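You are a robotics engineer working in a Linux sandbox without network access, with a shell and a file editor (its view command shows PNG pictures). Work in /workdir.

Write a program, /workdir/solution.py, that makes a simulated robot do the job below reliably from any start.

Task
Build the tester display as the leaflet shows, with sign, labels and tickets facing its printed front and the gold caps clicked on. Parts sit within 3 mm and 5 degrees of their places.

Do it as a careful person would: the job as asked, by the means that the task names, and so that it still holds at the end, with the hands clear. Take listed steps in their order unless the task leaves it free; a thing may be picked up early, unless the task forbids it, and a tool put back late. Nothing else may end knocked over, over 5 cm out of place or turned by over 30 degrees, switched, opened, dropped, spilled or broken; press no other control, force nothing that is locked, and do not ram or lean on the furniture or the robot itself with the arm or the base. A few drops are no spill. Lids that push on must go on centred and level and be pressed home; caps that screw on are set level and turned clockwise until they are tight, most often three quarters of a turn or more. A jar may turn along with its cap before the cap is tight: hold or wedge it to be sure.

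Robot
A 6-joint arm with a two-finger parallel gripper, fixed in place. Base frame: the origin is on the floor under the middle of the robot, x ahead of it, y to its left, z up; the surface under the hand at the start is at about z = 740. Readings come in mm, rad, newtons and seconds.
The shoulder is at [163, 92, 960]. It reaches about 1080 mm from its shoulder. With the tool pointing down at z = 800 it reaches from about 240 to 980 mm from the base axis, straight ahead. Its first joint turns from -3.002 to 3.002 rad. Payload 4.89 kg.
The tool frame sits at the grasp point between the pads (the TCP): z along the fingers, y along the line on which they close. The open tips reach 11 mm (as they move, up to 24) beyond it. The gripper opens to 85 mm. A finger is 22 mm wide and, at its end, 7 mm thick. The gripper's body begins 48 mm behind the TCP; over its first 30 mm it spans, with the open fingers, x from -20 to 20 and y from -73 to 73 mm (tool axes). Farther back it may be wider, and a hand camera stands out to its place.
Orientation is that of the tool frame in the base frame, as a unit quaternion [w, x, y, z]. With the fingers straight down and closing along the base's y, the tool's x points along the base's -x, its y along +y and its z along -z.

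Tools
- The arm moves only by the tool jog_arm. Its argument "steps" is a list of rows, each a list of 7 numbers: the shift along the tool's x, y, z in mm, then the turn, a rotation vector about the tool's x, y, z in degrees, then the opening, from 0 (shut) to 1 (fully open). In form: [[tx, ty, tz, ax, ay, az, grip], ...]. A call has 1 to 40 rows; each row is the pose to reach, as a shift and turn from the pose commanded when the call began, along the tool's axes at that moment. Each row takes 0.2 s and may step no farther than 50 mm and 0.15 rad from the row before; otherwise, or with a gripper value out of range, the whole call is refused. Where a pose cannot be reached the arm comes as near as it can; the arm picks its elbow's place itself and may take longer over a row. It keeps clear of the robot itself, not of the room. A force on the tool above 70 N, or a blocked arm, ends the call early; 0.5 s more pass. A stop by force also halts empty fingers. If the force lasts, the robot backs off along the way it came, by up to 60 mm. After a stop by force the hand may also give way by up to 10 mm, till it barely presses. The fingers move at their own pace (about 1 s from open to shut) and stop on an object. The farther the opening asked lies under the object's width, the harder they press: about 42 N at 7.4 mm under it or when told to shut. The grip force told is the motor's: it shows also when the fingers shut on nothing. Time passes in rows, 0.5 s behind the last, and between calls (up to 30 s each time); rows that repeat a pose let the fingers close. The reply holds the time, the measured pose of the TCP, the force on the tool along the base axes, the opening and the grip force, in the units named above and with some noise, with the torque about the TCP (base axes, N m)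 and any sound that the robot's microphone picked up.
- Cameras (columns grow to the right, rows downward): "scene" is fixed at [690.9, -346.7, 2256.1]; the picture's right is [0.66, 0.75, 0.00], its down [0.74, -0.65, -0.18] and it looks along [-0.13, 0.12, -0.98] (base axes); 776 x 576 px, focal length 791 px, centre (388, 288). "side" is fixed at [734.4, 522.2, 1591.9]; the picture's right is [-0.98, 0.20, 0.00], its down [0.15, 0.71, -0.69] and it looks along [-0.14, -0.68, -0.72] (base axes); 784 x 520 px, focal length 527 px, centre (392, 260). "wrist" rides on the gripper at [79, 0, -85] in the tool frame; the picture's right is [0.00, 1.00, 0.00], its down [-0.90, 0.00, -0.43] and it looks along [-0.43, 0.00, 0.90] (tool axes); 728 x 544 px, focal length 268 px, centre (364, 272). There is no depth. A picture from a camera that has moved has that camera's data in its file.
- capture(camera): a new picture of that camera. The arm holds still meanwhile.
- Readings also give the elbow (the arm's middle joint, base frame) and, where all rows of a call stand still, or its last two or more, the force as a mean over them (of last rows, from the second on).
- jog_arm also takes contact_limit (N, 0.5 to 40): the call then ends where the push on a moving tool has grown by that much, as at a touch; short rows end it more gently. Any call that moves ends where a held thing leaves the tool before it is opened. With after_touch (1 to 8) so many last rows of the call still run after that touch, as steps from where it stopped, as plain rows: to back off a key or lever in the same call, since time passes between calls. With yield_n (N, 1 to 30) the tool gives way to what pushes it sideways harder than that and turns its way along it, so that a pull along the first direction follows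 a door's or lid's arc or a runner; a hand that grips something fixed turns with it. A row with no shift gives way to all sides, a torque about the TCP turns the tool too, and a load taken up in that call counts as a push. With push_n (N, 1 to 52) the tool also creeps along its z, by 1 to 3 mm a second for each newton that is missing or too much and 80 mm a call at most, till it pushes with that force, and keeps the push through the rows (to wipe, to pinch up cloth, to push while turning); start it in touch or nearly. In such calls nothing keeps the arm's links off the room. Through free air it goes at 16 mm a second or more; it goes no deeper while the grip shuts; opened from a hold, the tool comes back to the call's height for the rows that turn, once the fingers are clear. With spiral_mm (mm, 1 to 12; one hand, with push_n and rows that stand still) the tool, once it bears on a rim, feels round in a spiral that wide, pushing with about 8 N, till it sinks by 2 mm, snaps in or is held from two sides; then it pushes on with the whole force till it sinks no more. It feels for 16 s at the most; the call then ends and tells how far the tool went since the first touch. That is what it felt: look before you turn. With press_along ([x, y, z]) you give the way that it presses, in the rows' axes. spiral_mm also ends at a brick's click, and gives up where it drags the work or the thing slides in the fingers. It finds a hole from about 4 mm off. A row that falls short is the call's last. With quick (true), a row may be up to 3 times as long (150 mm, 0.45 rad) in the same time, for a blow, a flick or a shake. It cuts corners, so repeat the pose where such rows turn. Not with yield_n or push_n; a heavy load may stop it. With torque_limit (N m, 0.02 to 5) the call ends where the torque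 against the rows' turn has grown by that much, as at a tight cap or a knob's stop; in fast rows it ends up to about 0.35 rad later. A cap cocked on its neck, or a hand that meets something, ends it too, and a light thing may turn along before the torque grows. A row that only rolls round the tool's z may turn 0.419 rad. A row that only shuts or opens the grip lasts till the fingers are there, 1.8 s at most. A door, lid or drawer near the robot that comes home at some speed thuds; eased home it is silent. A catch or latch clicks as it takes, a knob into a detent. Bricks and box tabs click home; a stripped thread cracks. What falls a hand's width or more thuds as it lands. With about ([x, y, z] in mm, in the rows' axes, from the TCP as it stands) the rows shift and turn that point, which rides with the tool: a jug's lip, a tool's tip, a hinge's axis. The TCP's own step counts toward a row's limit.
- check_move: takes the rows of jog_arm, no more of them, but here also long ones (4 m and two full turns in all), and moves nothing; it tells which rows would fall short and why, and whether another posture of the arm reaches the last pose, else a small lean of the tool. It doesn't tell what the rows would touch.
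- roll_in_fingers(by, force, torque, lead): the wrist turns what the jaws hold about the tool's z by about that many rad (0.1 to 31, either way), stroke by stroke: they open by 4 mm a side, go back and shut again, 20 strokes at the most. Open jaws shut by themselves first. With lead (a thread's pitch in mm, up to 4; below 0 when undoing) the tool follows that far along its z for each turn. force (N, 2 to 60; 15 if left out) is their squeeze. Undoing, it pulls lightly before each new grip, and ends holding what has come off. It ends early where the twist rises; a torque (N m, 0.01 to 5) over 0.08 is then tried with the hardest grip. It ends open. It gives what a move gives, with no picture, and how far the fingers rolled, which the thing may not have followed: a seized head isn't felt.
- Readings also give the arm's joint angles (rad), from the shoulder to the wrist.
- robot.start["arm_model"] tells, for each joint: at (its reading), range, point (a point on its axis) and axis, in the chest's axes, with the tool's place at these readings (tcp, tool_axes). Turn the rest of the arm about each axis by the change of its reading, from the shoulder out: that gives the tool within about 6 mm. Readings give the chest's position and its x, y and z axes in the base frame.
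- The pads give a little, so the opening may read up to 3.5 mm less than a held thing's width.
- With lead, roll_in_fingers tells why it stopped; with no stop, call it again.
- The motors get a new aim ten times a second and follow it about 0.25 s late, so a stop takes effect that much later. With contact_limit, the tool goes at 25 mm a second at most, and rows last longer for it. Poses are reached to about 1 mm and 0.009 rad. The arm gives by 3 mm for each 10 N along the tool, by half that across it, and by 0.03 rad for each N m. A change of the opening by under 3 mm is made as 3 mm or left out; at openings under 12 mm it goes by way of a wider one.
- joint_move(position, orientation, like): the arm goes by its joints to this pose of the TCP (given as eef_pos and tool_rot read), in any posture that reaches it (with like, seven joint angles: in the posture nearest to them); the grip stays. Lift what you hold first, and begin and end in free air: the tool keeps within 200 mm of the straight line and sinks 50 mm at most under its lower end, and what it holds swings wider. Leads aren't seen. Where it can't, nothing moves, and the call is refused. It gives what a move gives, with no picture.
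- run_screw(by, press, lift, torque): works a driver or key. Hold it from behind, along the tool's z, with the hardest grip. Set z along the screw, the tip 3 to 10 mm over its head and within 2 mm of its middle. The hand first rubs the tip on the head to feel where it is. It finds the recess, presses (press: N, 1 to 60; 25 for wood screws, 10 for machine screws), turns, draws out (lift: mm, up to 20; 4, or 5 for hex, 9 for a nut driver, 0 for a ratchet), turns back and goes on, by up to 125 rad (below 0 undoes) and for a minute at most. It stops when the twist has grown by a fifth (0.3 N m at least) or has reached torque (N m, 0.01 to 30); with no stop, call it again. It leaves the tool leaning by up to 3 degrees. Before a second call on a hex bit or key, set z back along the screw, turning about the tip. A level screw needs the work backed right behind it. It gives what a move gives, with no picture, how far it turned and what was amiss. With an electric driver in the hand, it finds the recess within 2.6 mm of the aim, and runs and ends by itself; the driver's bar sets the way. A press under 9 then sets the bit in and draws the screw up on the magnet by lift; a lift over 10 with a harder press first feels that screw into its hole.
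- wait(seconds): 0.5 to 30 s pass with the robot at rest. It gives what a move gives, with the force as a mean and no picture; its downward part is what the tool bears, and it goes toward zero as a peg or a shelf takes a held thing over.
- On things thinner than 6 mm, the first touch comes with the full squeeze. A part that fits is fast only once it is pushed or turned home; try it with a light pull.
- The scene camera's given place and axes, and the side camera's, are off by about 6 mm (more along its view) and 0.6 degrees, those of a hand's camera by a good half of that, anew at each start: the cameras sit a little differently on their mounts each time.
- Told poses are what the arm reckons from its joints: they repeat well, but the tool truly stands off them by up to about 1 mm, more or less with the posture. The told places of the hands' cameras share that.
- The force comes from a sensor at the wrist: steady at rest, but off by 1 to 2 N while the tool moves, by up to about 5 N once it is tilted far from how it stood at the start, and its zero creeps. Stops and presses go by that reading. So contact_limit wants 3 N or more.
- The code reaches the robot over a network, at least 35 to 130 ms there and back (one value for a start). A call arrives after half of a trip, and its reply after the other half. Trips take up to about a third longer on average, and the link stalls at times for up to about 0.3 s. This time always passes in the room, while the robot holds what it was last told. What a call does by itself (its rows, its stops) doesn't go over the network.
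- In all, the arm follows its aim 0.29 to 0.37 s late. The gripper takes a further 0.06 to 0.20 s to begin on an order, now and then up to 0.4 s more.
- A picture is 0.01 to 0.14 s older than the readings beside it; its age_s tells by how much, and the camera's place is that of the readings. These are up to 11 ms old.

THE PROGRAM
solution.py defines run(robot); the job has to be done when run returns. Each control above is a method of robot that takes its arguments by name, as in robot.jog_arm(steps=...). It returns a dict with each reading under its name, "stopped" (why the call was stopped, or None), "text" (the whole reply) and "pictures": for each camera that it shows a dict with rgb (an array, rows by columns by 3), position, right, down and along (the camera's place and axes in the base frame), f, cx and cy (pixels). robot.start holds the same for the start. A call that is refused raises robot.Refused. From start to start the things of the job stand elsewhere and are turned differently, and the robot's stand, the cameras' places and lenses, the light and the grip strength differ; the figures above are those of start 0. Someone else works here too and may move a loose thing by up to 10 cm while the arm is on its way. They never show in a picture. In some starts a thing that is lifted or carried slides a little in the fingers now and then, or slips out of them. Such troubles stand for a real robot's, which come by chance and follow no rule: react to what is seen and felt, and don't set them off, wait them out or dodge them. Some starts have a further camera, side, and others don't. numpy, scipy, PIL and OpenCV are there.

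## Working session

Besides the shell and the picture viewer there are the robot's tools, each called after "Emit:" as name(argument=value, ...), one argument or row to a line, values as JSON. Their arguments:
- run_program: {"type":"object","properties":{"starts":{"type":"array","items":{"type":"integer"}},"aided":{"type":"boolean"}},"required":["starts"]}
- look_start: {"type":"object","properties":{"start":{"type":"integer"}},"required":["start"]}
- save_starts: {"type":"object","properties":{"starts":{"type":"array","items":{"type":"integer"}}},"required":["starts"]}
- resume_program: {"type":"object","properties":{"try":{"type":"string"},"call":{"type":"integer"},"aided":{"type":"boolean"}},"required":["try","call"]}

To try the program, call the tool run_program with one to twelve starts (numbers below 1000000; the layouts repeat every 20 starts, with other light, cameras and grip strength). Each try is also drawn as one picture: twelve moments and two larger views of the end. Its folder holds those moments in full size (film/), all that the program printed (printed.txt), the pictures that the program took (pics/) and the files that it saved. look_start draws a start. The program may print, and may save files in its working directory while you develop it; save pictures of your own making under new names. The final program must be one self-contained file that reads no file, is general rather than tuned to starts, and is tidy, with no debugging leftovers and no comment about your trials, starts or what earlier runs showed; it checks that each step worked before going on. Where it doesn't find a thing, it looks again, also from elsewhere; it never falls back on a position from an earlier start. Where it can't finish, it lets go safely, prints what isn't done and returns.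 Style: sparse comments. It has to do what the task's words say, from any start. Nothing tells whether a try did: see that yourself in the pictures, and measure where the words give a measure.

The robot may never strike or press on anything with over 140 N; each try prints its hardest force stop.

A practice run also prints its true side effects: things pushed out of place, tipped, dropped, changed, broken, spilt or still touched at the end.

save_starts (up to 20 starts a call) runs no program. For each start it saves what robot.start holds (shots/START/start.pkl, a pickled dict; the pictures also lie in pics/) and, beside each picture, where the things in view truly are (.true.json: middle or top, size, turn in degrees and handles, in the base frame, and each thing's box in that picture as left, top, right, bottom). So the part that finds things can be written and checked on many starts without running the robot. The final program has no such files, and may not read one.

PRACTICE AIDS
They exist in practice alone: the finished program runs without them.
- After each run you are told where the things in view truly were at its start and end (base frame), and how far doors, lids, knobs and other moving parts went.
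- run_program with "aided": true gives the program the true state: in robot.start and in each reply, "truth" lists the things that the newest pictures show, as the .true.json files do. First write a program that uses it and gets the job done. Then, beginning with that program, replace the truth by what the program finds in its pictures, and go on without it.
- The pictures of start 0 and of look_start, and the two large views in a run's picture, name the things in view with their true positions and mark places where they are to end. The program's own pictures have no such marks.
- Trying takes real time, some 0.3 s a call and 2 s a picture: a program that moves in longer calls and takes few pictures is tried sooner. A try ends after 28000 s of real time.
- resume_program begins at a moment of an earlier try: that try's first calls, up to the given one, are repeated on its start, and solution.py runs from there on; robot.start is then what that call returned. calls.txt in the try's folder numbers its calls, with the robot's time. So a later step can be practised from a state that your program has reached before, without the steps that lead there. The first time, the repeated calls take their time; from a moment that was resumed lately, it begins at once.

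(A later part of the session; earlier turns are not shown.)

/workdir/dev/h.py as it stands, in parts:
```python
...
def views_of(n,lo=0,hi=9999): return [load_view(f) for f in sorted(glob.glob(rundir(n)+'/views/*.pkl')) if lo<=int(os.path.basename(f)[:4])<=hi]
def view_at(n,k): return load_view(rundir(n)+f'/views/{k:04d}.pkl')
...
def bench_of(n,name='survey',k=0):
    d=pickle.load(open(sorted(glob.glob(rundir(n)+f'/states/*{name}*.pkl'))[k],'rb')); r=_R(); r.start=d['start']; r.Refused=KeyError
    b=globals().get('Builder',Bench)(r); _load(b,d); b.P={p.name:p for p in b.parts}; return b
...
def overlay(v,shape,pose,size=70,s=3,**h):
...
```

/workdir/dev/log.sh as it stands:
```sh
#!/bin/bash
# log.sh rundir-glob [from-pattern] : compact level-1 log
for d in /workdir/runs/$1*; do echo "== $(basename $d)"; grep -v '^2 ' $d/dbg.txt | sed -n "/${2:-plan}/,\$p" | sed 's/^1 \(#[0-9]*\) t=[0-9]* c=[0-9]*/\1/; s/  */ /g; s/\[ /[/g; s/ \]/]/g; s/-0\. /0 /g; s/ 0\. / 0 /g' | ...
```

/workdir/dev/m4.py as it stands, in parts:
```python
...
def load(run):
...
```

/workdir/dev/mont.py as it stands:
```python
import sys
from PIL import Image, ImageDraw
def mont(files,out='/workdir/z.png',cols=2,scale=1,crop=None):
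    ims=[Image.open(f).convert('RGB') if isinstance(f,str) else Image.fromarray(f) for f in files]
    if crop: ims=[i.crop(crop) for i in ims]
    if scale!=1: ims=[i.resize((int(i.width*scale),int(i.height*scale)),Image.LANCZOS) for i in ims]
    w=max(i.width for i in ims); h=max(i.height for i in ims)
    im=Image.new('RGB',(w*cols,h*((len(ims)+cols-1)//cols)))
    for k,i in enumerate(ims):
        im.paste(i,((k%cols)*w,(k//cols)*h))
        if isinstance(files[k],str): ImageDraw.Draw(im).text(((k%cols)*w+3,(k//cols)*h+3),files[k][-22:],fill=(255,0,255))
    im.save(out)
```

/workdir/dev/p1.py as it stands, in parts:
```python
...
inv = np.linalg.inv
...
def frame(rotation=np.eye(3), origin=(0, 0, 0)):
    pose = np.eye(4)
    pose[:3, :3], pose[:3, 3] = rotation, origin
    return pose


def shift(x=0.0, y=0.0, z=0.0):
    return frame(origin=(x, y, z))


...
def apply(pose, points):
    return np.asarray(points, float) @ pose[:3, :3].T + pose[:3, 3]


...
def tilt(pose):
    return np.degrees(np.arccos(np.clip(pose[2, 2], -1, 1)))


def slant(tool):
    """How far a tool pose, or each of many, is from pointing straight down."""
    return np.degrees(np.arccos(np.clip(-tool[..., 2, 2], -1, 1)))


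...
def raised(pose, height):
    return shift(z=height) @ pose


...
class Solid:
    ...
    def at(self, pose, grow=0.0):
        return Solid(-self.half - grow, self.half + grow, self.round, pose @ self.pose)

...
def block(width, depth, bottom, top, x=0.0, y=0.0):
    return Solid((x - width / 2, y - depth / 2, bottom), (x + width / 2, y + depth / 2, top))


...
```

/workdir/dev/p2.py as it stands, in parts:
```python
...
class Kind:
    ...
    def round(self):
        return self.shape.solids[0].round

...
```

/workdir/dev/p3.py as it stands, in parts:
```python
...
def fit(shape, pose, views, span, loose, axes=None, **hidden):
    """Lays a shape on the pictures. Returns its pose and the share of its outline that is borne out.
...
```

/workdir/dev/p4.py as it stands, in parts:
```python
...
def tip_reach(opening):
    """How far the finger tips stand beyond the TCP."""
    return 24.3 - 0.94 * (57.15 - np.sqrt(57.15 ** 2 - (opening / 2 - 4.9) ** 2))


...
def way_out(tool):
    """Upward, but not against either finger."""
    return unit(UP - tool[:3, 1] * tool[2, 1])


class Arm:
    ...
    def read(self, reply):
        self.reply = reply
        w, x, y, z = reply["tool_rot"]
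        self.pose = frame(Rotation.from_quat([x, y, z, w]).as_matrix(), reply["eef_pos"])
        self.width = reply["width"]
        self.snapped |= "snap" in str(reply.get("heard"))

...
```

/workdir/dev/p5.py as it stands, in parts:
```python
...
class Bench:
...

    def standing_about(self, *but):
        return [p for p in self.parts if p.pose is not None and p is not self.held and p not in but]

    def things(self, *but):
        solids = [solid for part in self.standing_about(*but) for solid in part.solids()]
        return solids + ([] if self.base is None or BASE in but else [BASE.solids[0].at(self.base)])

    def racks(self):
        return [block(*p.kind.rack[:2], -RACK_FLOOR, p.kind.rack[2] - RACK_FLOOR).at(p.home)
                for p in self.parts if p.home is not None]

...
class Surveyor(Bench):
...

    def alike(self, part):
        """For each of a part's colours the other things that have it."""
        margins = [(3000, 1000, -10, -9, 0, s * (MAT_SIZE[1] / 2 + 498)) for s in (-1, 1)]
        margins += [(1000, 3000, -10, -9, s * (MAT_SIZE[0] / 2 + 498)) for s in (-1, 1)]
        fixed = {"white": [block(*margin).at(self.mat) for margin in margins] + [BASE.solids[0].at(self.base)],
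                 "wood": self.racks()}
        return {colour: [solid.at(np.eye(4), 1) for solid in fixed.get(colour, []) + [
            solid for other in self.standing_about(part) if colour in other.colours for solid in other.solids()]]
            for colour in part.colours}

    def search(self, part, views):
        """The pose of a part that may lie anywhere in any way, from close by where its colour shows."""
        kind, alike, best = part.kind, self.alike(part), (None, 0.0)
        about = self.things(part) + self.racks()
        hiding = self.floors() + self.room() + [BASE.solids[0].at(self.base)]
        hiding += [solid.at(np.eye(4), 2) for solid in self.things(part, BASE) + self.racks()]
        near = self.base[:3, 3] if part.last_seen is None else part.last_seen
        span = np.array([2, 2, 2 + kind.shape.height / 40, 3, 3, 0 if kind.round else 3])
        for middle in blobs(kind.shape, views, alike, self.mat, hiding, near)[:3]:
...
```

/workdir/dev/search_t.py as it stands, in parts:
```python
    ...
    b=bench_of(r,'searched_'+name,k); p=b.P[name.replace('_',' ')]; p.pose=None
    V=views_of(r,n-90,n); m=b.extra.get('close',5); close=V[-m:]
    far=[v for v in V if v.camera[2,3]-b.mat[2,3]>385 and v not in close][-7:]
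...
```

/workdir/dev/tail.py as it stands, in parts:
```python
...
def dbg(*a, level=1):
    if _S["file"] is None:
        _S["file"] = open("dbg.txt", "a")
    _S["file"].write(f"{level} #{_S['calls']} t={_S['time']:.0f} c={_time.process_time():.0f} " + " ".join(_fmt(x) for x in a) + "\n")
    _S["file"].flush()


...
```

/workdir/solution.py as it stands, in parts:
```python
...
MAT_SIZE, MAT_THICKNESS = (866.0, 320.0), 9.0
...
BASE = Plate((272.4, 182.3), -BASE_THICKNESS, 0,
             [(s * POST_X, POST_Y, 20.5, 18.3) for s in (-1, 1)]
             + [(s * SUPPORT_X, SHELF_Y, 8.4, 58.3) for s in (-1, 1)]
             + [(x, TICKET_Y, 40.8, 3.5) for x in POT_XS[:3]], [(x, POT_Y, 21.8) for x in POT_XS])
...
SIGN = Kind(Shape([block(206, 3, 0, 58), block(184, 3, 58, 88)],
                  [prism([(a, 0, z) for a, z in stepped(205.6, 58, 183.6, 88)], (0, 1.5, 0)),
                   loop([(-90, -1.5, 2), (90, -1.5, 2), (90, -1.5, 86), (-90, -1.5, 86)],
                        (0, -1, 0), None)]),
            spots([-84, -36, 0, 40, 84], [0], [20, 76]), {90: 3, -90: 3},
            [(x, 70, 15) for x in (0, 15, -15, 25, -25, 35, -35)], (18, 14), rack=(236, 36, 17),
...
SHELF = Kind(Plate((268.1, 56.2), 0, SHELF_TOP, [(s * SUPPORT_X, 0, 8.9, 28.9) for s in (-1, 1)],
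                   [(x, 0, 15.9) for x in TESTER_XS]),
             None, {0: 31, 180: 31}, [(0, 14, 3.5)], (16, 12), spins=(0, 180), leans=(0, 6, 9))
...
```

View /tmp/a.png

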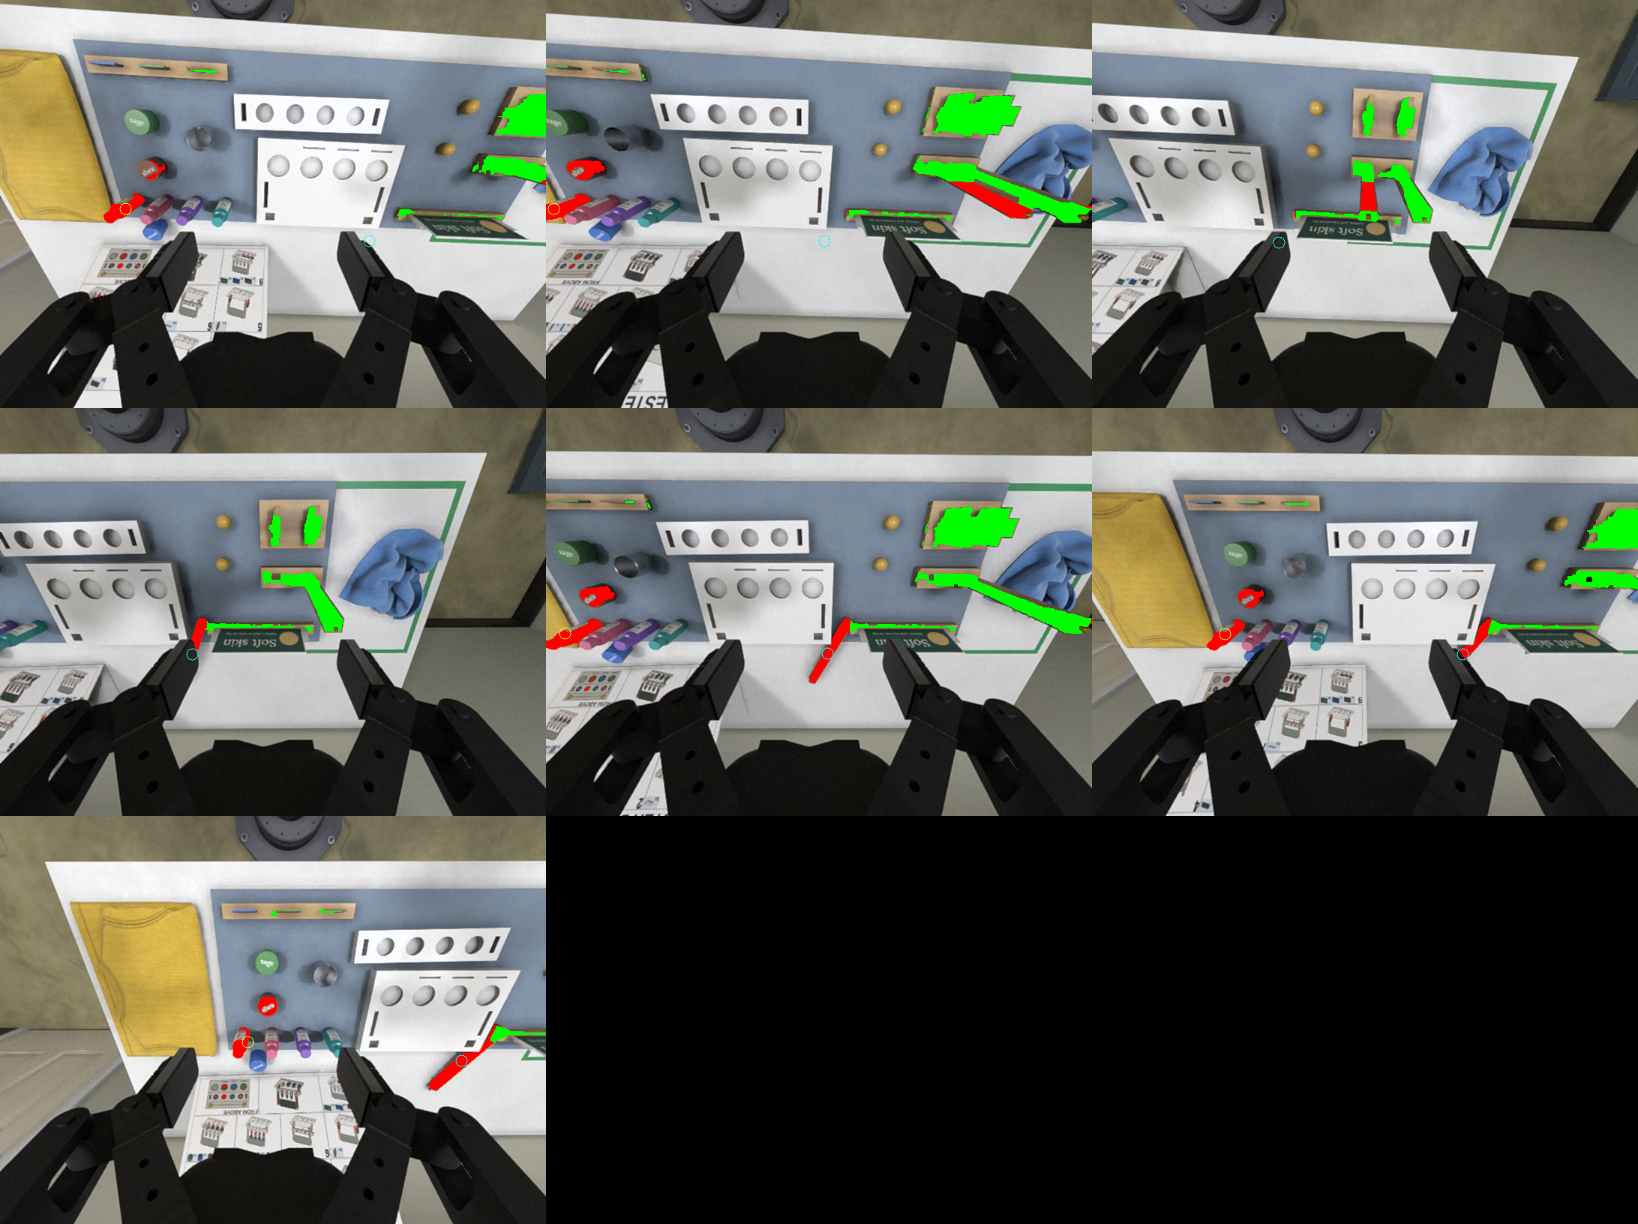

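```bash
cd /workdir && python3 - <<'E'
s=open('dev/p5.py').read()
old=s[s.index("    def alike(self, part):"):s.index("    def search(self, part, views):")]
new='''    def alike(self, part):
        """For each of a part's colours the other things that may show it."""
        margins = [(3000, 1000, -10, -9, 0, s * (MAT_SIZE[1] / 2 + 498)) for s in (-1, 1)]
        margins += [(1000, 3000, -10, -9, s * (MAT_SIZE[0] / 2 + 498)) for s in (-1, 1)]
        small = self.things(part, BASE, self.part_of(SHELF))
        others = {"white": self.things(part) + [block(*margin).at(self.mat) for margin in margins],
                  "wood": small + self.racks()}
        return {colour: [solid.at(np.eye(4), 1) for solid in others.get(colour, small)]
                for colour in part.colours}

'''
s=s.replace(old,new)
s=s.replace('''    def standing_about(self, *but):''','''    def part_of(self, kind):
        return next(part for part in self.parts if part.kind is kind)

    def standing_about(self, *but):''')
open('dev/p5.py','w').write(s)
s=open('dev/search_t.py').read()
s=s.replace("V=views_of(r,n-90,n)","V=views_of(r,n-int(os.environ.get('BACK',28)),n)")
open('dev/search_t.py','w').write(s)
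E
python3 dev/search_t.py 18/0:left_post 18/7:green_ticket 18/7:right_support 18/21:right_cap 2>&1 | tail -20; W=200 dev/log.sh 018_start21 "plan sign" | head -40
```

```text
leaflet 0.46 [325.62 249.34  -9.     0.     0.     2.  ]
blobs [[1.04 [-138.  193.   10.]] [0.00 [445. 260.  28.]]]
searched left post [-137.13  199.28    6.61] 93.72 0.81
== 18/0:left_post 15s share 0.81
   err [-0.73 -0.25 -0.7 ] tilt 94 94
leaflet 0.49 [366.9  223.59  -9.     0.    -0.    -1.  ]
blobs [[1.42 [-102.  -25.   33.]] [0.46 [-398.  157.   56.]] [0.41 [-473. -142.   74.]] [0.01 [435. 225.  26.]]]
searched green ticket [-102.6   -18.63   26.87] 89.67 0.89
== 18/7:green_ticket 6s share 0.89
   err [0.51 0.12 0.14] tilt 90 90
leaflet 0.49 [366.9  223.59  -9.     0.    -0.    -1.  ]
blobs [[0.85 [-149.  -43.   29.]]]
searched right support [-147.28  -42.83   19.35] 89.66 0.84
== 18/7:right_support 4s share 0.84
   err [ 1.27  0.03 -0.37] tilt 90 90
leaflet 0.51 [240.68 246.81  -9.     0.     0.     5.  ]
blobs [[1.44 [-214.  -99.   15.]] [0.64 [-264.   95.   50.]] [0.26 [475.  -3.  78.]] [0.08 [-265.   65.  102.]]]
searched right cap [-214.4  -100.84   12.13] 90.19 0.71
== 18/21:right_cap 4s share 0.71
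== 018_start21
#81 plan sign width 3 slants 2.88 0.00 yaw -89.98 goal 0 [-6. 137. 158. 0 0 -0.] 1.21
#86 hover [0.11 0.51 0.29 0 0 0.03] 0.96
#90 gripped 2.90 [-0.90 0.70 0.00] [0.2 -0.03 -0.56 0.18 -0.21 0.]
#93 in hand [0 0.26 0 0.06 0 -0.02] 0.48 wide [-1.94 0.27 1.12 0.09 -3.13 -0.02] 0.77 2.90
#93 SLID
#93 plan sign width 3 slants 0.04 2.91 yaw 269.98 goal None [-6. 137. 158. 0 0 -0.] 1.20
#95 in hand [0 -0.03 -0.02 0.14 -0.01 -0.19] 0.69 wide [3.89 0.05 -2.13 0.26 -6.4 -0.24] 0.90 2.90
#100 sign entry False 60.95 [-1.50 -1.60 4.90] -0.12
#101 sign entry True 59.58 [-0.30 -1.50 2.70] -0.25
#104 in hand [0.03 -0.09 -0.03 -0.13 0.01 0.04] 0.43 wide [3.65 0.11 -3.28 -0.14 14.05 -0.01] 0.79 2.90
#104 SLID
#104 host left post [0.16 0.11 -0.09 -0.05 0.01 0.39] 0.97
#104 host right post [-0.01 0.01 0 0.18 -0.54 0.11] 0.98
#104 plan sign width 3 slants 2.67 11.13 yaw 269.86 goal None [-5. 137. 158. 0 0 0.] 1.84
#106 in hand [0.23 0.04 -0.26 0 0.29 -0.01] 0.68 wide [3.04 0.15 2.89 -0.04 2.41 -0.08] 0.75 2.90
#106 host left post [0.26 0.14 -0.15 -0.04 -0.05 0.41] 0.95
#106 host right post [-0.01 0.01 -0.07 0.08 -0.08 0.25] 0.98
#111 sign entry False 62.48 [0.10 -0.30 0.60] 0.00
#112 sign entry False 61.78 [-0.30 -0.70 0.90] 0.07
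#113 sign entry False 51.09 [0.70 -0.60 0.40] -0.06
#114 sign entry False 46.89 [0.30 -0.20 0.80] -0.06
#115 sign down 0.09 [-1.60 -1.40 -0.40]
#119 SEEN sign [-1.19 0.84 -0.59 0.05 -0.19 -0.11] 0.59 1
#120 plan left cap width 24.80 slants 0.00 0.00 yaw -80.00 goal 0 [-113. 137. 218. 0 0 -0.] 0.94
#123 hover [0.04 0.15 -0.1 0 0 0.] 0.98
#128 gripped 24.70 [-0.80 -0.10 0.70] [0.33 -0.29 0.47 -0.15 -0.21 0.12]
#131 in hand [0.38 -0.3 0.39 0.02 -0.01 0.] 0.88 wide [0.77 -0.29 0.19 0.02 -2.57 0.] 0.90 24.70
#138 descent [0.00 0.00] 8.90 [0.50 -0.60 1.00] None
#142 descent [0.80 0.00] 8.70 [-0.10 -0.20 0.40] None
#145 descent [0.40 0.69] 8.80 [0.20 0.00 0.20] None
#148 descent [-0.40 0.69] 8.70 [-0.30 0.30 0.10] None
#153 descent [-0.80 0.00] 8.60 [-0.20 0.10 0.80] None
#156 descent [-0.40 -0.69] 8.60 [-0.10 -0.10 0.90] None
#159 descent [0.40 -0.69] 8.70 [-0.50 0.10 0.80] None
#163 in hand [-0.05 0.01 0.05 0 -0.01 -0.] 0.88 wide [-0.15 0.02 0.24 0 -0.28 -0.] 0.88 24.70
#163 host left post [0. -0.03 0.02 -0.36 2.63 0.11] 0.46
#169 descent [0.00 0.00] 8.38 [-0.70 -0.50 0.60] None
#172 descent [0.80 0.00] 8.38 [-0.60 -0.60 0.70] None
#178 descent [0.40 0.69] 8.18 [-0.50 -0.50 0.70] None
```

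```bash
cd /workdir && cat > dev/hold_t.py <<'E'
"""shares of the in-hand hypotheses, with synthetic slides"""
exec(open('dev/h.py').read())
import collections
def hyps(part,view,before,width):
    shape=part.kind.shape
    pads=view.tool@shift(z=tip_reach(width)-10); up=way_out(view.tool)
    axes=frame(np.c_[np.cross(pads[:3,1],up),pads[:3,1],up],pads[:3,3])
    swing=0.4 if slant(view.tool)<25 else 2.0
    out=[fit(shape,before,[view],np.zeros(6),(0.6,0.4,0.6,0.4,swing,0.4),axes)]
    for drop in (-4,4,12,20,28):
        out.append(fit(shape,shift(*-drop*up)@before,[view],(0,0,4,0,0,0),(0.6,0.4,4,0.4,swing,0.4),axes))
    out.append(fit(shape,before,[view],(6,0,14,0,8,0),(9,0.4,9,0.4,9,0.4),axes))
    return out
R=[]
for d in sorted(glob.glob('runs/01[578]_*')):
    r=str(int(d[5:8]))+'/'+d.split('start')[1]; seen=set()
    for k,f in enumerate(sorted(glob.glob(d+'/states/*inspected*'))):
        name=os.path.basename(f)[15:-4]
        if name in seen: continue
        seen.add(name); n=int(os.path.basename(f)[:4])
        try: b=bench_of(r,'inspected',k); v=view_at(r,n)
        except Exception as e: print(f,e); continue
        p=b.held; true=v.tool@b.hold; w=b.grasp.width if b.grasp else list(p.kind.widths.values())[0]
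        for s in (0,3,7,14):
            H=hyps(p,v,raised(true,s),w)
            R.append((r,n,name,s,[(sh,(q-true)[:3,3],tilt(inv(true)@q)) for q,sh in H]))
pickle.dump(R,open('/tmp/hold.pkl','wb')); print(len(R))
E
time timeout 570 python3 dev/hold_t.py 2>&1 | tail -5
```

```text
1268
real	2m22.433s
user	2m21.805s
sys	0m0.276s
```

```bash
cd /workdir && cat > /tmp/e.py <<'E'
import pickle,numpy as np,collections
R=pickle.load(open('/tmp/hold.pkl','rb'))
kind=lambda n:n.split('_')[-1]
def pick(H,p1,p2):
    pen=[0]+[p1]*5+[p2]
    return max(range(7),key=lambda i:H[i][0]-pen[i])
for p1,p2 in ((0.03,0.3),(0.06,0.3),(0.1,0.3),(0.15,0.35)):
    print(p1,p2)
    T=collections.defaultdict(lambda:[0,0])
    for r,n,name,s,H in R:
        i=pick(H,p1,p2); e=H[i][1]; ok=np.hypot(*e[:2])<1.0 and abs(e[2])<2.0
        T[kind(name),s][0]+=ok; T[kind(name),s][1]+=1
    for k in dict.fromkeys(k for k,_ in T): print('  ',k,[f'{T[k,s][0]}/{T[k,s][1]}' for s in (0,3,7,14)])
S=collections.defaultdict(list)
for r,n,name,s,H in R:
    S[kind(name),s].append(H[0][0])
for k in dict.fromkeys(k for k,_ in S): print(k,[np.percentile(S[k,s],[0,10,50,90,100]).round(2) for s in (0,3,14)])
E
python3 /tmp/e.py
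```

```text
0.03 0.3
   post ['42/44', '39/44', '41/44', '41/44']
   sign ['20/21', '10/21', '16/21', '17/21']
   cap ['36/37', '34/37', '36/37', '36/37']
   support ['34/34', '34/34', '33/34', '32/34']
   pot ['45/45', '45/45', '45/45', '45/45']
   shelf ['16/16', '16/16', '16/16', '16/16']
   tester ['62/63', '62/63', '62/63', '62/63']
   cup ['15/15', '15/15', '15/15', '15/15']
   ticket ['38/42', '38/42', '37/42', '39/42']
0.06 0.3
   post ['42/44', '38/44', '41/44', '41/44']
   sign ['21/21', '7/21', '16/21', '17/21']
   cap ['36/37', '34/37', '36/37', '36/37']
   support ['34/34', '33/34', '33/34', '32/34']
   pot ['45/45', '45/45', '45/45', '45/45']
   shelf ['16/16', '16/16', '16/16', '16/16']
   tester ['62/63', '61/63', '62/63', '62/63']
   cup ['15/15', '15/15', '15/15', '15/15']
   ticket ['40/42', '37/42', '37/42', '39/42']
0.1 0.3
   post ['42/44', '35/44', '41/44', '41/44']
   sign ['21/21', '6/21', '16/21', '17/21']
   cap ['36/37', '31/37', '36/37', '36/37']
   support ['34/34', '33/34', '33/34', '29/34']
   pot ['45/45', '44/45', '45/45', '45/45']
   shelf ['16/16', '16/16', '16/16', '16/16']
   tester ['62/63', '61/63', '62/63', '62/63']
   cup ['15/15', '15/15', '15/15', '15/15']
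   ticket ['41/42', '37/42', '37/42', '39/42']
0.15 0.35
   post ['42/44', '31/44', '39/44', '41/44']
   sign ['21/21', '5/21', '13/21', '17/21']
   cap ['36/37', '28/37', '36/37', '36/37']
   support ['34/34', '23/34', '33/34', '27/34']
   pot ['45/45', '40/45', '45/45', '45/45']
   shelf ['16/16', '16/16', '16/16', '16/16']
   tester ['63/63', '53/63', '62/63', '61/63']
   cup ['15/15', '14/15', '15/15', '15/15']
   ticket ['41/42', '36/42', '37/42', '38/42']
post [array([0.6 , 0.71, 0.87, 0.98, 0.99]), array([0.58, 0.6 , 0.67, 0.76, 0.79]), array([0.37, 0.4 , 0.47, 0.58, 0.73])]
sign [array([0.71, 0.83, 0.91, 0.97, 0.98]), array([0.63, 0.69, 0.86, 0.94, 0.97]), array([0.32, 0.34, 0.47, 0.7 , 0.79])]
cap [array([0.43, 0.6 , 0.74, 0.82, 0.86]), array([0.23, 0.32, 0.55, 0.68, 0.82]), array([0.12, 0.13, 0.21, 0.32, 0.45])]
support [array([0.55, 0.61, 0.73, 0.83, 0.9 ]), array([0.4 , 0.43, 0.57, 0.68, 0.78]), array([0.17, 0.46, 0.53, 0.59, 0.67])]
pot [array([0.48, 0.57, 0.69, 0.79, 0.87]), array([0.25, 0.35, 0.44, 0.54, 0.61]), array([0.11, 0.15, 0.2 , 0.29, 0.45])]
shelf [array([0.85, 0.87, 0.88, 0.9 , 0.9 ]), array([0.64, 0.7 , 0.88, 0.89, 0.89]), array([0.04, 0.05, 0.08, 0.11, 0.13])]
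tester [array([0.69, 0.73, 0.82, 0.89, 0.91]), array([0.41, 0.51, 0.58, 0.7 , 0.91]), array([0.32, 0.39, 0.49, 0.57, 0.7 ])]
cup [array([0.54, 0.69, 0.78, 0.84, 0.88]), array([0.39, 0.5 , 0.58, 0.64, 0.69]), array([0.15, 0.17, 0.27, 0.34, 0.37])]
ticket [array([0.59, 0.69, 0.85, 0.95, 0.99]), array([0.3 , 0.33, 0.44, 0.72, 0.81]), array([0.21, 0.23, 0.36, 0.56, 0.68])]
```

```bash
cd /workdir && cat > /tmp/e.py <<'E'
import pickle,numpy as np,collections
np.set_printoptions(precision=1,suppress=True,linewidth=200)
R=pickle.load(open('/tmp/hold.pkl','rb'))
def pick(H,p1,p2):
    pen=[0]+[p1]*5+[p2]
    return max(range(7),key=lambda i:H[i][0]-pen[i])
for r,n,name,s,H in R:
    i=pick(H,0.06,0.3); e=H[i][1]; ok=np.hypot(*e[:2])<1.0 and abs(e[2])<2.0
    if not ok and s in (0,7): print(r,n,name,s,i,e,' '.join(f'{h[0]:.2f}/{h[1][2]:.0f}' for h in H))
E
python3 /tmp/e.py
```

```text
15/1 498 green_ticket 0 4 [ -0.2   0.8 -17.5] 0.59/-0 0.57/-0 0.59/-0 0.52/-12 0.75/-17 0.60/-23 0.81/-2
15/1 498 green_ticket 7 4 [ -0.1   0.8 -17.1] 0.64/7 0.53/12 0.57/-0 0.57/-4 0.75/-17 0.75/-18 0.81/-2
15/1 566 brown_ticket 0 5 [  0.1   0.  -27.5] 0.65/0 0.56/0 0.64/-0 0.66/-11 0.65/-20 0.72/-27 0.69/-1
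15/1 566 brown_ticket 7 1 [-0.1  0.1  9.1] 0.46/7 0.84/9 0.58/0 0.60/-4 0.68/-15 0.65/-20 0.92/17
15/2 46 left_post 0 0 [ 0.9 -0.9 -0. ] 0.78/-0 0.78/-0 0.77/-0 0.51/-9 0.51/-22 0.51/-22 0.78/-0
15/2 46 left_post 7 2 [ 0.9 -0.9 -0. ] 0.56/7 0.45/12 0.78/-0 0.58/-3 0.51/-9 0.51/-22 0.78/-0
15/5 494 green_ticket 7 4 [ -0.6  -0.1 -16.1] 0.44/7 0.47/8 0.76/-0 0.66/-8 0.85/-16 0.78/-17 0.80/-9
15/7 58 right_post 7 3 [ 0.9 -0.9 -5.8] 0.39/7 0.53/11 0.60/-0 0.62/-6 0.50/-14 0.50/-20 0.66/12
15/8 93 sign 7 0 [-0.4 -0.2  6.8] 0.95/7 0.95/8 0.95/1 0.95/-2 0.77/-11 0.69/-20 0.95/2
17/10 406 green_ticket 7 5 [ -0.    0.  -18.2] 0.21/7 0.31/9 0.73/-0 0.59/-4 0.63/-12 0.77/-18 0.52/-6
17/11 63 right_post 0 2 [-0.3 -0.3 -2.8] 0.70/-0 0.62/2 0.89/-3 0.58/-10 0.57/-18 0.53/-27 0.92/-4
17/11 63 right_post 7 3 [-0.3 -0.3 -2.8] 0.48/7 0.48/12 0.87/-3 0.89/-3 0.59/-10 0.57/-18 0.92/-4
17/13 77 sign 7 3 [-0.2 -0.3 -2.4] 0.61/7 0.64/9 0.88/-1 0.90/-2 0.57/-11 0.69/-20 0.88/4
17/21 79 sign 7 3 [ 0.  -0.  -3.3] 0.53/7 0.58/6 0.92/-1 0.97/-3 0.91/-6 0.40/-19 0.95/2
17/28 177 right_support 7 1 [ 0.2 -0.2 13.1] 0.45/7 0.62/13 0.62/-1 0.62/-1 0.51/-7 0.55/-18 0.78/1
17/9 91 sign 7 3 [ 1.1  0.9 -1.4] 0.77/7 0.77/8 0.93/3 0.98/-1 0.81/-11 0.53/-19 0.96/3
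17/9 374 green_ticket 7 6 [ 1.4 -0.9 -1.6] 0.20/7 0.35/9 0.60/-0 0.59/-4 0.57/-12 0.58/-18 0.89/-2
18/14 101 sign 7 3 [-0.9 -0.8 -2.7] 0.51/7 0.42/12 0.87/-2 0.90/-3 0.35/-14 0.32/-24 0.96/-2
18/14 302 orange_tester 0 1 [-0.6  0.3  2.2] 0.80/-0 0.91/2 0.79/-0 0.63/-14 0.59/-21 0.52/-25 0.91/2
18/14 302 orange_tester 7 2 [-0.6  0.3  2.2] 0.58/7 0.59/10 0.92/2 0.68/-3 0.62/-14 0.55/-21 0.91/2
18/21 420 right_cap 0 3 [  0.2  -0.2 -12. ] 0.43/-0 0.41/0 0.43/-1 0.58/-12 0.37/-21 0.43/-26 0.55/-8
18/21 420 right_cap 7 4 [  0.2  -0.2 -12.1] 0.09/7 0.17/14 0.43/-0 0.46/-9 0.60/-12 0.43/-25 0.43/-1
```

```bash
cd /workdir && cat > /tmp/e.py <<'E'
exec(open('dev/h.py').read())
ims=[]
for d in sorted(glob.glob('runs/01[578]_*')):
    r=str(int(d[5:8]))+'/'+d.split('start')[1]
    fs=sorted(glob.glob(d+'/states/*inspected_sign*'))
    if not fs: continue
    n=int(os.path.basename(fs[0])[:4]); b=bench_of(r,'inspected_sign',0); v=view_at(r,n); true=v.tool@b.hold
    o=[]
    for x in (0,2.5,-4,6):
        q,sh=fit(SIGN.shape,true@shift(x),[v],(8,0,0,0,0,0),(8,0.4,0.4,0.4,0.2,0.4),true@shift(x,0,65))
        o.append(f'{(inv(true)@q)[0,3]:.1f}/{sh:.2f}')
    print(r,o,'camera',apply(inv(true),v.camera[:3,3]).round())
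    if len(ims)<4: ims.append(overlay(v,SIGN.shape,true,0,1))
cv2.imwrite('/tmp/a.png',np.vstack([np.hstack(ims[:2]),np.hstack(ims[2:])])[...,::-1])
E
python3 /tmp/e.py
```

```text
15/0 ['-0.0/0.83', '-0.0/0.83', '-0.0/0.83', '-0.0/0.83'] camera [ 74.  -3. 168.]
15/1 ['0.0/0.87', '0.0/0.87', '0.0/0.87', '0.0/0.87'] camera [ 78.  -3. 173.]
15/2 ['0.0/0.84', '0.0/0.84', '0.0/0.84', '0.0/0.84'] camera [ 74.   2. 166.]
15/3 ['0.0/0.90', '0.0/0.90', '0.0/0.90', '0.0/0.90'] camera [ 78.   1. 168.]
15/4 ['0.0/0.90', '-0.1/0.96', '0.1/0.92', '-0.1/0.96'] camera [132.   0. 104.]
15/5 ['-0.0/0.92', '-0.0/0.92', '-0.0/0.92', '10.8/0.80'] camera [100.   1. 142.]
15/7 ['0.0/0.83', '0.0/0.83', '0.0/0.83', '0.0/0.83'] camera [ 79.  -0. 166.]
15/8 ['0.0/0.95', '0.0/0.95', '-6.4/0.90', '0.0/0.95'] camera [ 15.  -1. 199.]
17/10 ['-0.0/0.96', '-0.0/0.96', '-0.0/0.96', '12.4/0.71'] camera [101.   1. 145.]
17/11 ['0.0/0.92', '0.0/0.92', '0.0/0.92', '0.0/0.88'] camera [ 78.  -0. 164.]
17/13 ['-0.4/0.93', '-0.4/0.91', '-0.4/0.93', '-0.4/0.90'] camera [ 73.  -1. 165.]
17/15 ['0.0/0.89', '0.0/0.89', '0.0/0.89', '0.0/0.89'] camera [ 75.  -2. 163.]
17/18 ['0.0/0.97', '0.0/0.97', '-0.0/0.97', '-0.0/0.97'] camera [128.  -0.  99.]
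17/21 ['-0.8/0.92', '-0.8/0.92', '-0.8/0.92', '-0.8/0.92'] camera [ 78.  -3. 169.]
17/22 ['-0.0/0.98', '-0.0/0.98', '-0.0/0.98', '-0.0/0.98'] camera [ 83.  -3. 172.]
17/28 ['-0.0/0.93', '-0.0/0.93', '-0.0/0.93', '-0.0/0.93'] camera [ 18.   2. 189.]
17/9 ['0.0/0.98', '0.0/0.98', '-3.7/0.93', '0.0/0.98'] camera [ 18.  -3. 199.]
18/14 ['-0.6/0.94', '-0.6/0.94', '-0.6/0.94', '2.3/0.55'] camera [103.   4. 124.]
18/21 ['0.0/0.71', '0.0/0.71', '0.0/0.71', '0.0/0.71'] camera [-74.   1. 175.]
18/28 ['-0.0/0.93', '0.0/0.95', '-0.0/0.93', '0.0/0.95'] camera [ 19.   2. 189.]
18/7 ['-0.0/0.88', '-0.0/0.88', '-0.0/0.86', '-0.0/0.89'] camera [ 79.  -0. 167.]
```

View /tmp/a.png

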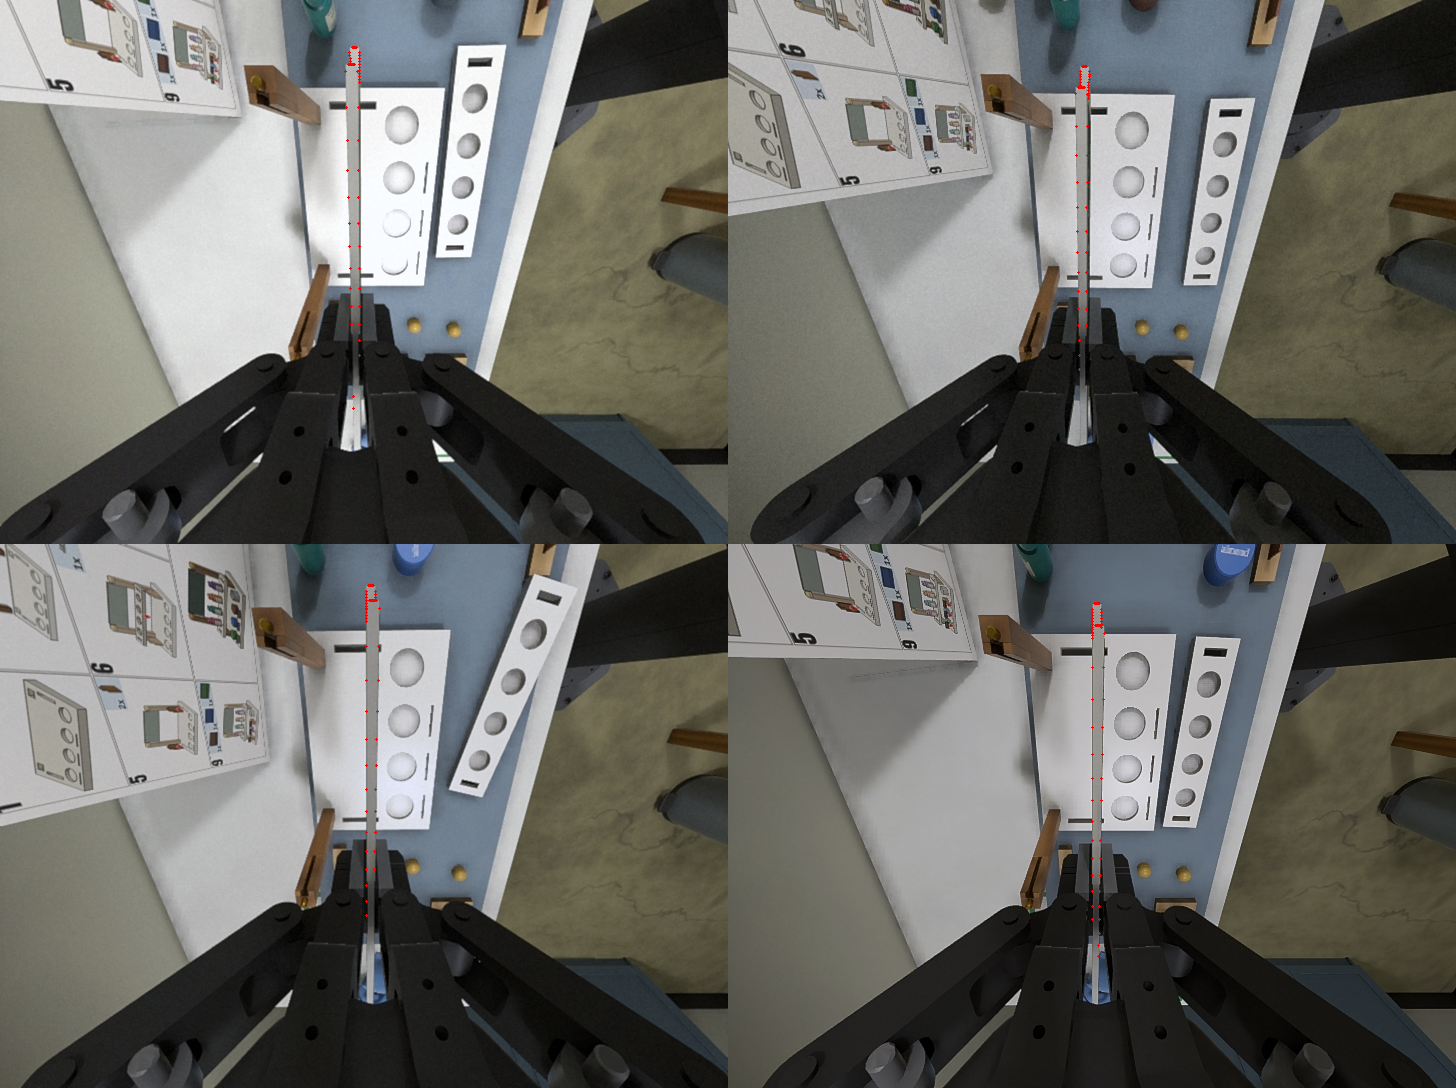

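```bash
cd /workdir
grep -h -i "left the\|leaves\|slipped\|no longer" runs/01[578]_*/texts.txt | cut -c1-260 | sort | uniq -c | sort -rn | head -8
for d in runs/01[578]_*; do grep -H "TROUBLE.*stopped" $d/dbg.txt | head -4 | cut -c6-130; done | head -30
python3 - <<'E'
import glob,re,collections,numpy as np
H=collections.defaultdict(list); S=collections.defaultdict(list)
for f in glob.glob('/workdir/runs/01[78]_*/dbg.txt'):
    for l in open(f):
        w=l.split()
        if len(w)<6: continue
        if w[4]=='plan': k=w[5] if w[5] in('sign','shelf') else w[6]
        if w[4]=='hover': H[k].append(float(w[-1]))
        if w[4]=='SEEN' and w[-1]=='1': S[w[5] if w[5] in('sign','shelf') else w[6]].append(float(w[-2]))
for k in H: print(k,np.percentile(H[k],[0,5,20,50]).round(2),len(H[k]),'glance',np.percentile(S[k] or [0],[0,5,20,50]).round(2),len(S[k]))
E
```

```text
      2 stopped in row 13: the held thing left the tool; the commanded pose is now the measured one
      2 stopped in row 11: the held thing left the tool; the commanded pose is now the measured one
      1 stopped in row 9: the held thing left the tool; the commanded pose is now the measured one
      1 stopped in row 7: the held thing left the tool; the commanded pose is now the measured one
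      1 stopped in row 5: the held thing left the tool; the commanded pose is now the measured one
      1 stopped in row 4: the held thing left the tool; the commanded pose is now the measured one
      1 stopped in row 40: the held thing left the tool; the commanded pose is now the measured one
      1 stopped in row 1: the held thing left the tool; the commanded pose is now the measured one
015_start0/dbg.txt:1 #168 t=320 c=50 TROUBLE a move stopped (stopped in row 9: the held thing left the tool; the commanded po
015_start7/dbg.txt:1 #167 t=332 c=53 TROUBLE a move stopped (stopped in row 14: the held thing left the tool; the commanded p
017_start10/dbg.txt:1 #244 t=472 c=51 TROUBLE a move stopped (stopped in row 13: the held thing left the tool; the commanded 
017_start11/dbg.txt:1 #285 t=480 c=54 TROUBLE a move stopped (stopped in row 5: the held thing left the tool; the commanded p
017_start15/dbg.txt:1 #187 t=376 c=50 TROUBLE a move stopped (stopped in row 4: the held thing left the tool; the commanded p
017_start18/dbg.txt:1 #138 t=288 c=67 TROUBLE a move stopped (stopped in row 1: the held thing left the tool; the commanded p
017_start21/dbg.txt:1 #244 t=432 c=52 TROUBLE a move stopped (stopped in row 13: the held thing left the tool; the commanded 
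018_start0/dbg.txt:1 #44 t=125 c=45 TROUBLE a move stopped (stopped in row 11: the held thing left the tool; the commanded po
018_start18/dbg.txt:1 #92 t=204 c=50 TROUBLE a move stopped (stopped in row 11: the held thing left the tool; the commanded p
018_start21/dbg.txt:1 #577 t=893 c=88 TROUBLE a move stopped (stopped in row 7: the held thing left the tool; the commanded p
018_start21/dbg.txt:1 #703 t=1102 c=98 TROUBLE a move stopped (stopped in row 40: the held thing left the tool; the commanded
018_start7/dbg.txt:1 #205 t=394 c=57 TROUBLE a move stopped (stopped in row 15: the held thing left the tool; the commanded pTraceback (most recent call last):
  File "<stdin>", line 8, in <module>
ValueError: could not convert string to float: '[0.87]'
```

```bash
cd /workdir && python3 - <<'E'
import glob,re,collections,numpy as np
H=collections.defaultdict(list); S=collections.defaultdict(list)
for f in glob.glob('/workdir/runs/01[78]_*/dbg.txt'):
    for l in open(f):
        w=l.replace('[',' ').replace(']',' ').split()
        if len(w)<6: continue
        if w[4]=='plan': k=w[5] if w[5] in('sign','shelf') else w[6]
        try:
            if w[4]=='hover': H[k].append(float(w[-1]))
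            if w[4]=='SEEN' and w[-1]=='1': S[w[5] if w[5] in('sign','shelf') else w[6]].append(float(w[-2]))
        except: pass
for k in H: print(k,np.percentile(H[k],[0,5,20,50]).round(2),len(H[k]),'glance',np.percentile(S[k] or [0],[0,5,20,50]).round(2),len(S[k]))
E
```

```text
post [0.85 0.88 0.92 0.96] 32 glance [0.81 0.85 0.91 0.94] 10
sign [0.67 0.7  0.76 0.84] 14 glance [0.59 0.63 0.76 0.9 ] 4
cap [0.02 0.26 0.9  0.95] 29 glance [0.71 0.71 0.82 0.95] 9
support [0.75 0.8  0.83 0.89] 25 glance [0.93 0.94 0.95 0.98] 8
shelf [0.97 0.98 0.98 0.98] 13 glance [0.85 0.85 0.85 0.85] 4
tester [0.61 0.78 0.87 0.92] 51 glance [0.82 0.84 0.87 0.93] 16
pot [0.05 0.65 0.76 0.84] 64 glance [0.58 0.58 0.61 0.75] 12
cup [0.54 0.57 0.61 0.69] 11 glance [0.56 0.57 0.6  0.67] 3
ticket [0.76 0.8  0.84 0.93] 31 glance [0.52 0.65 0.95 0.97] 7
```

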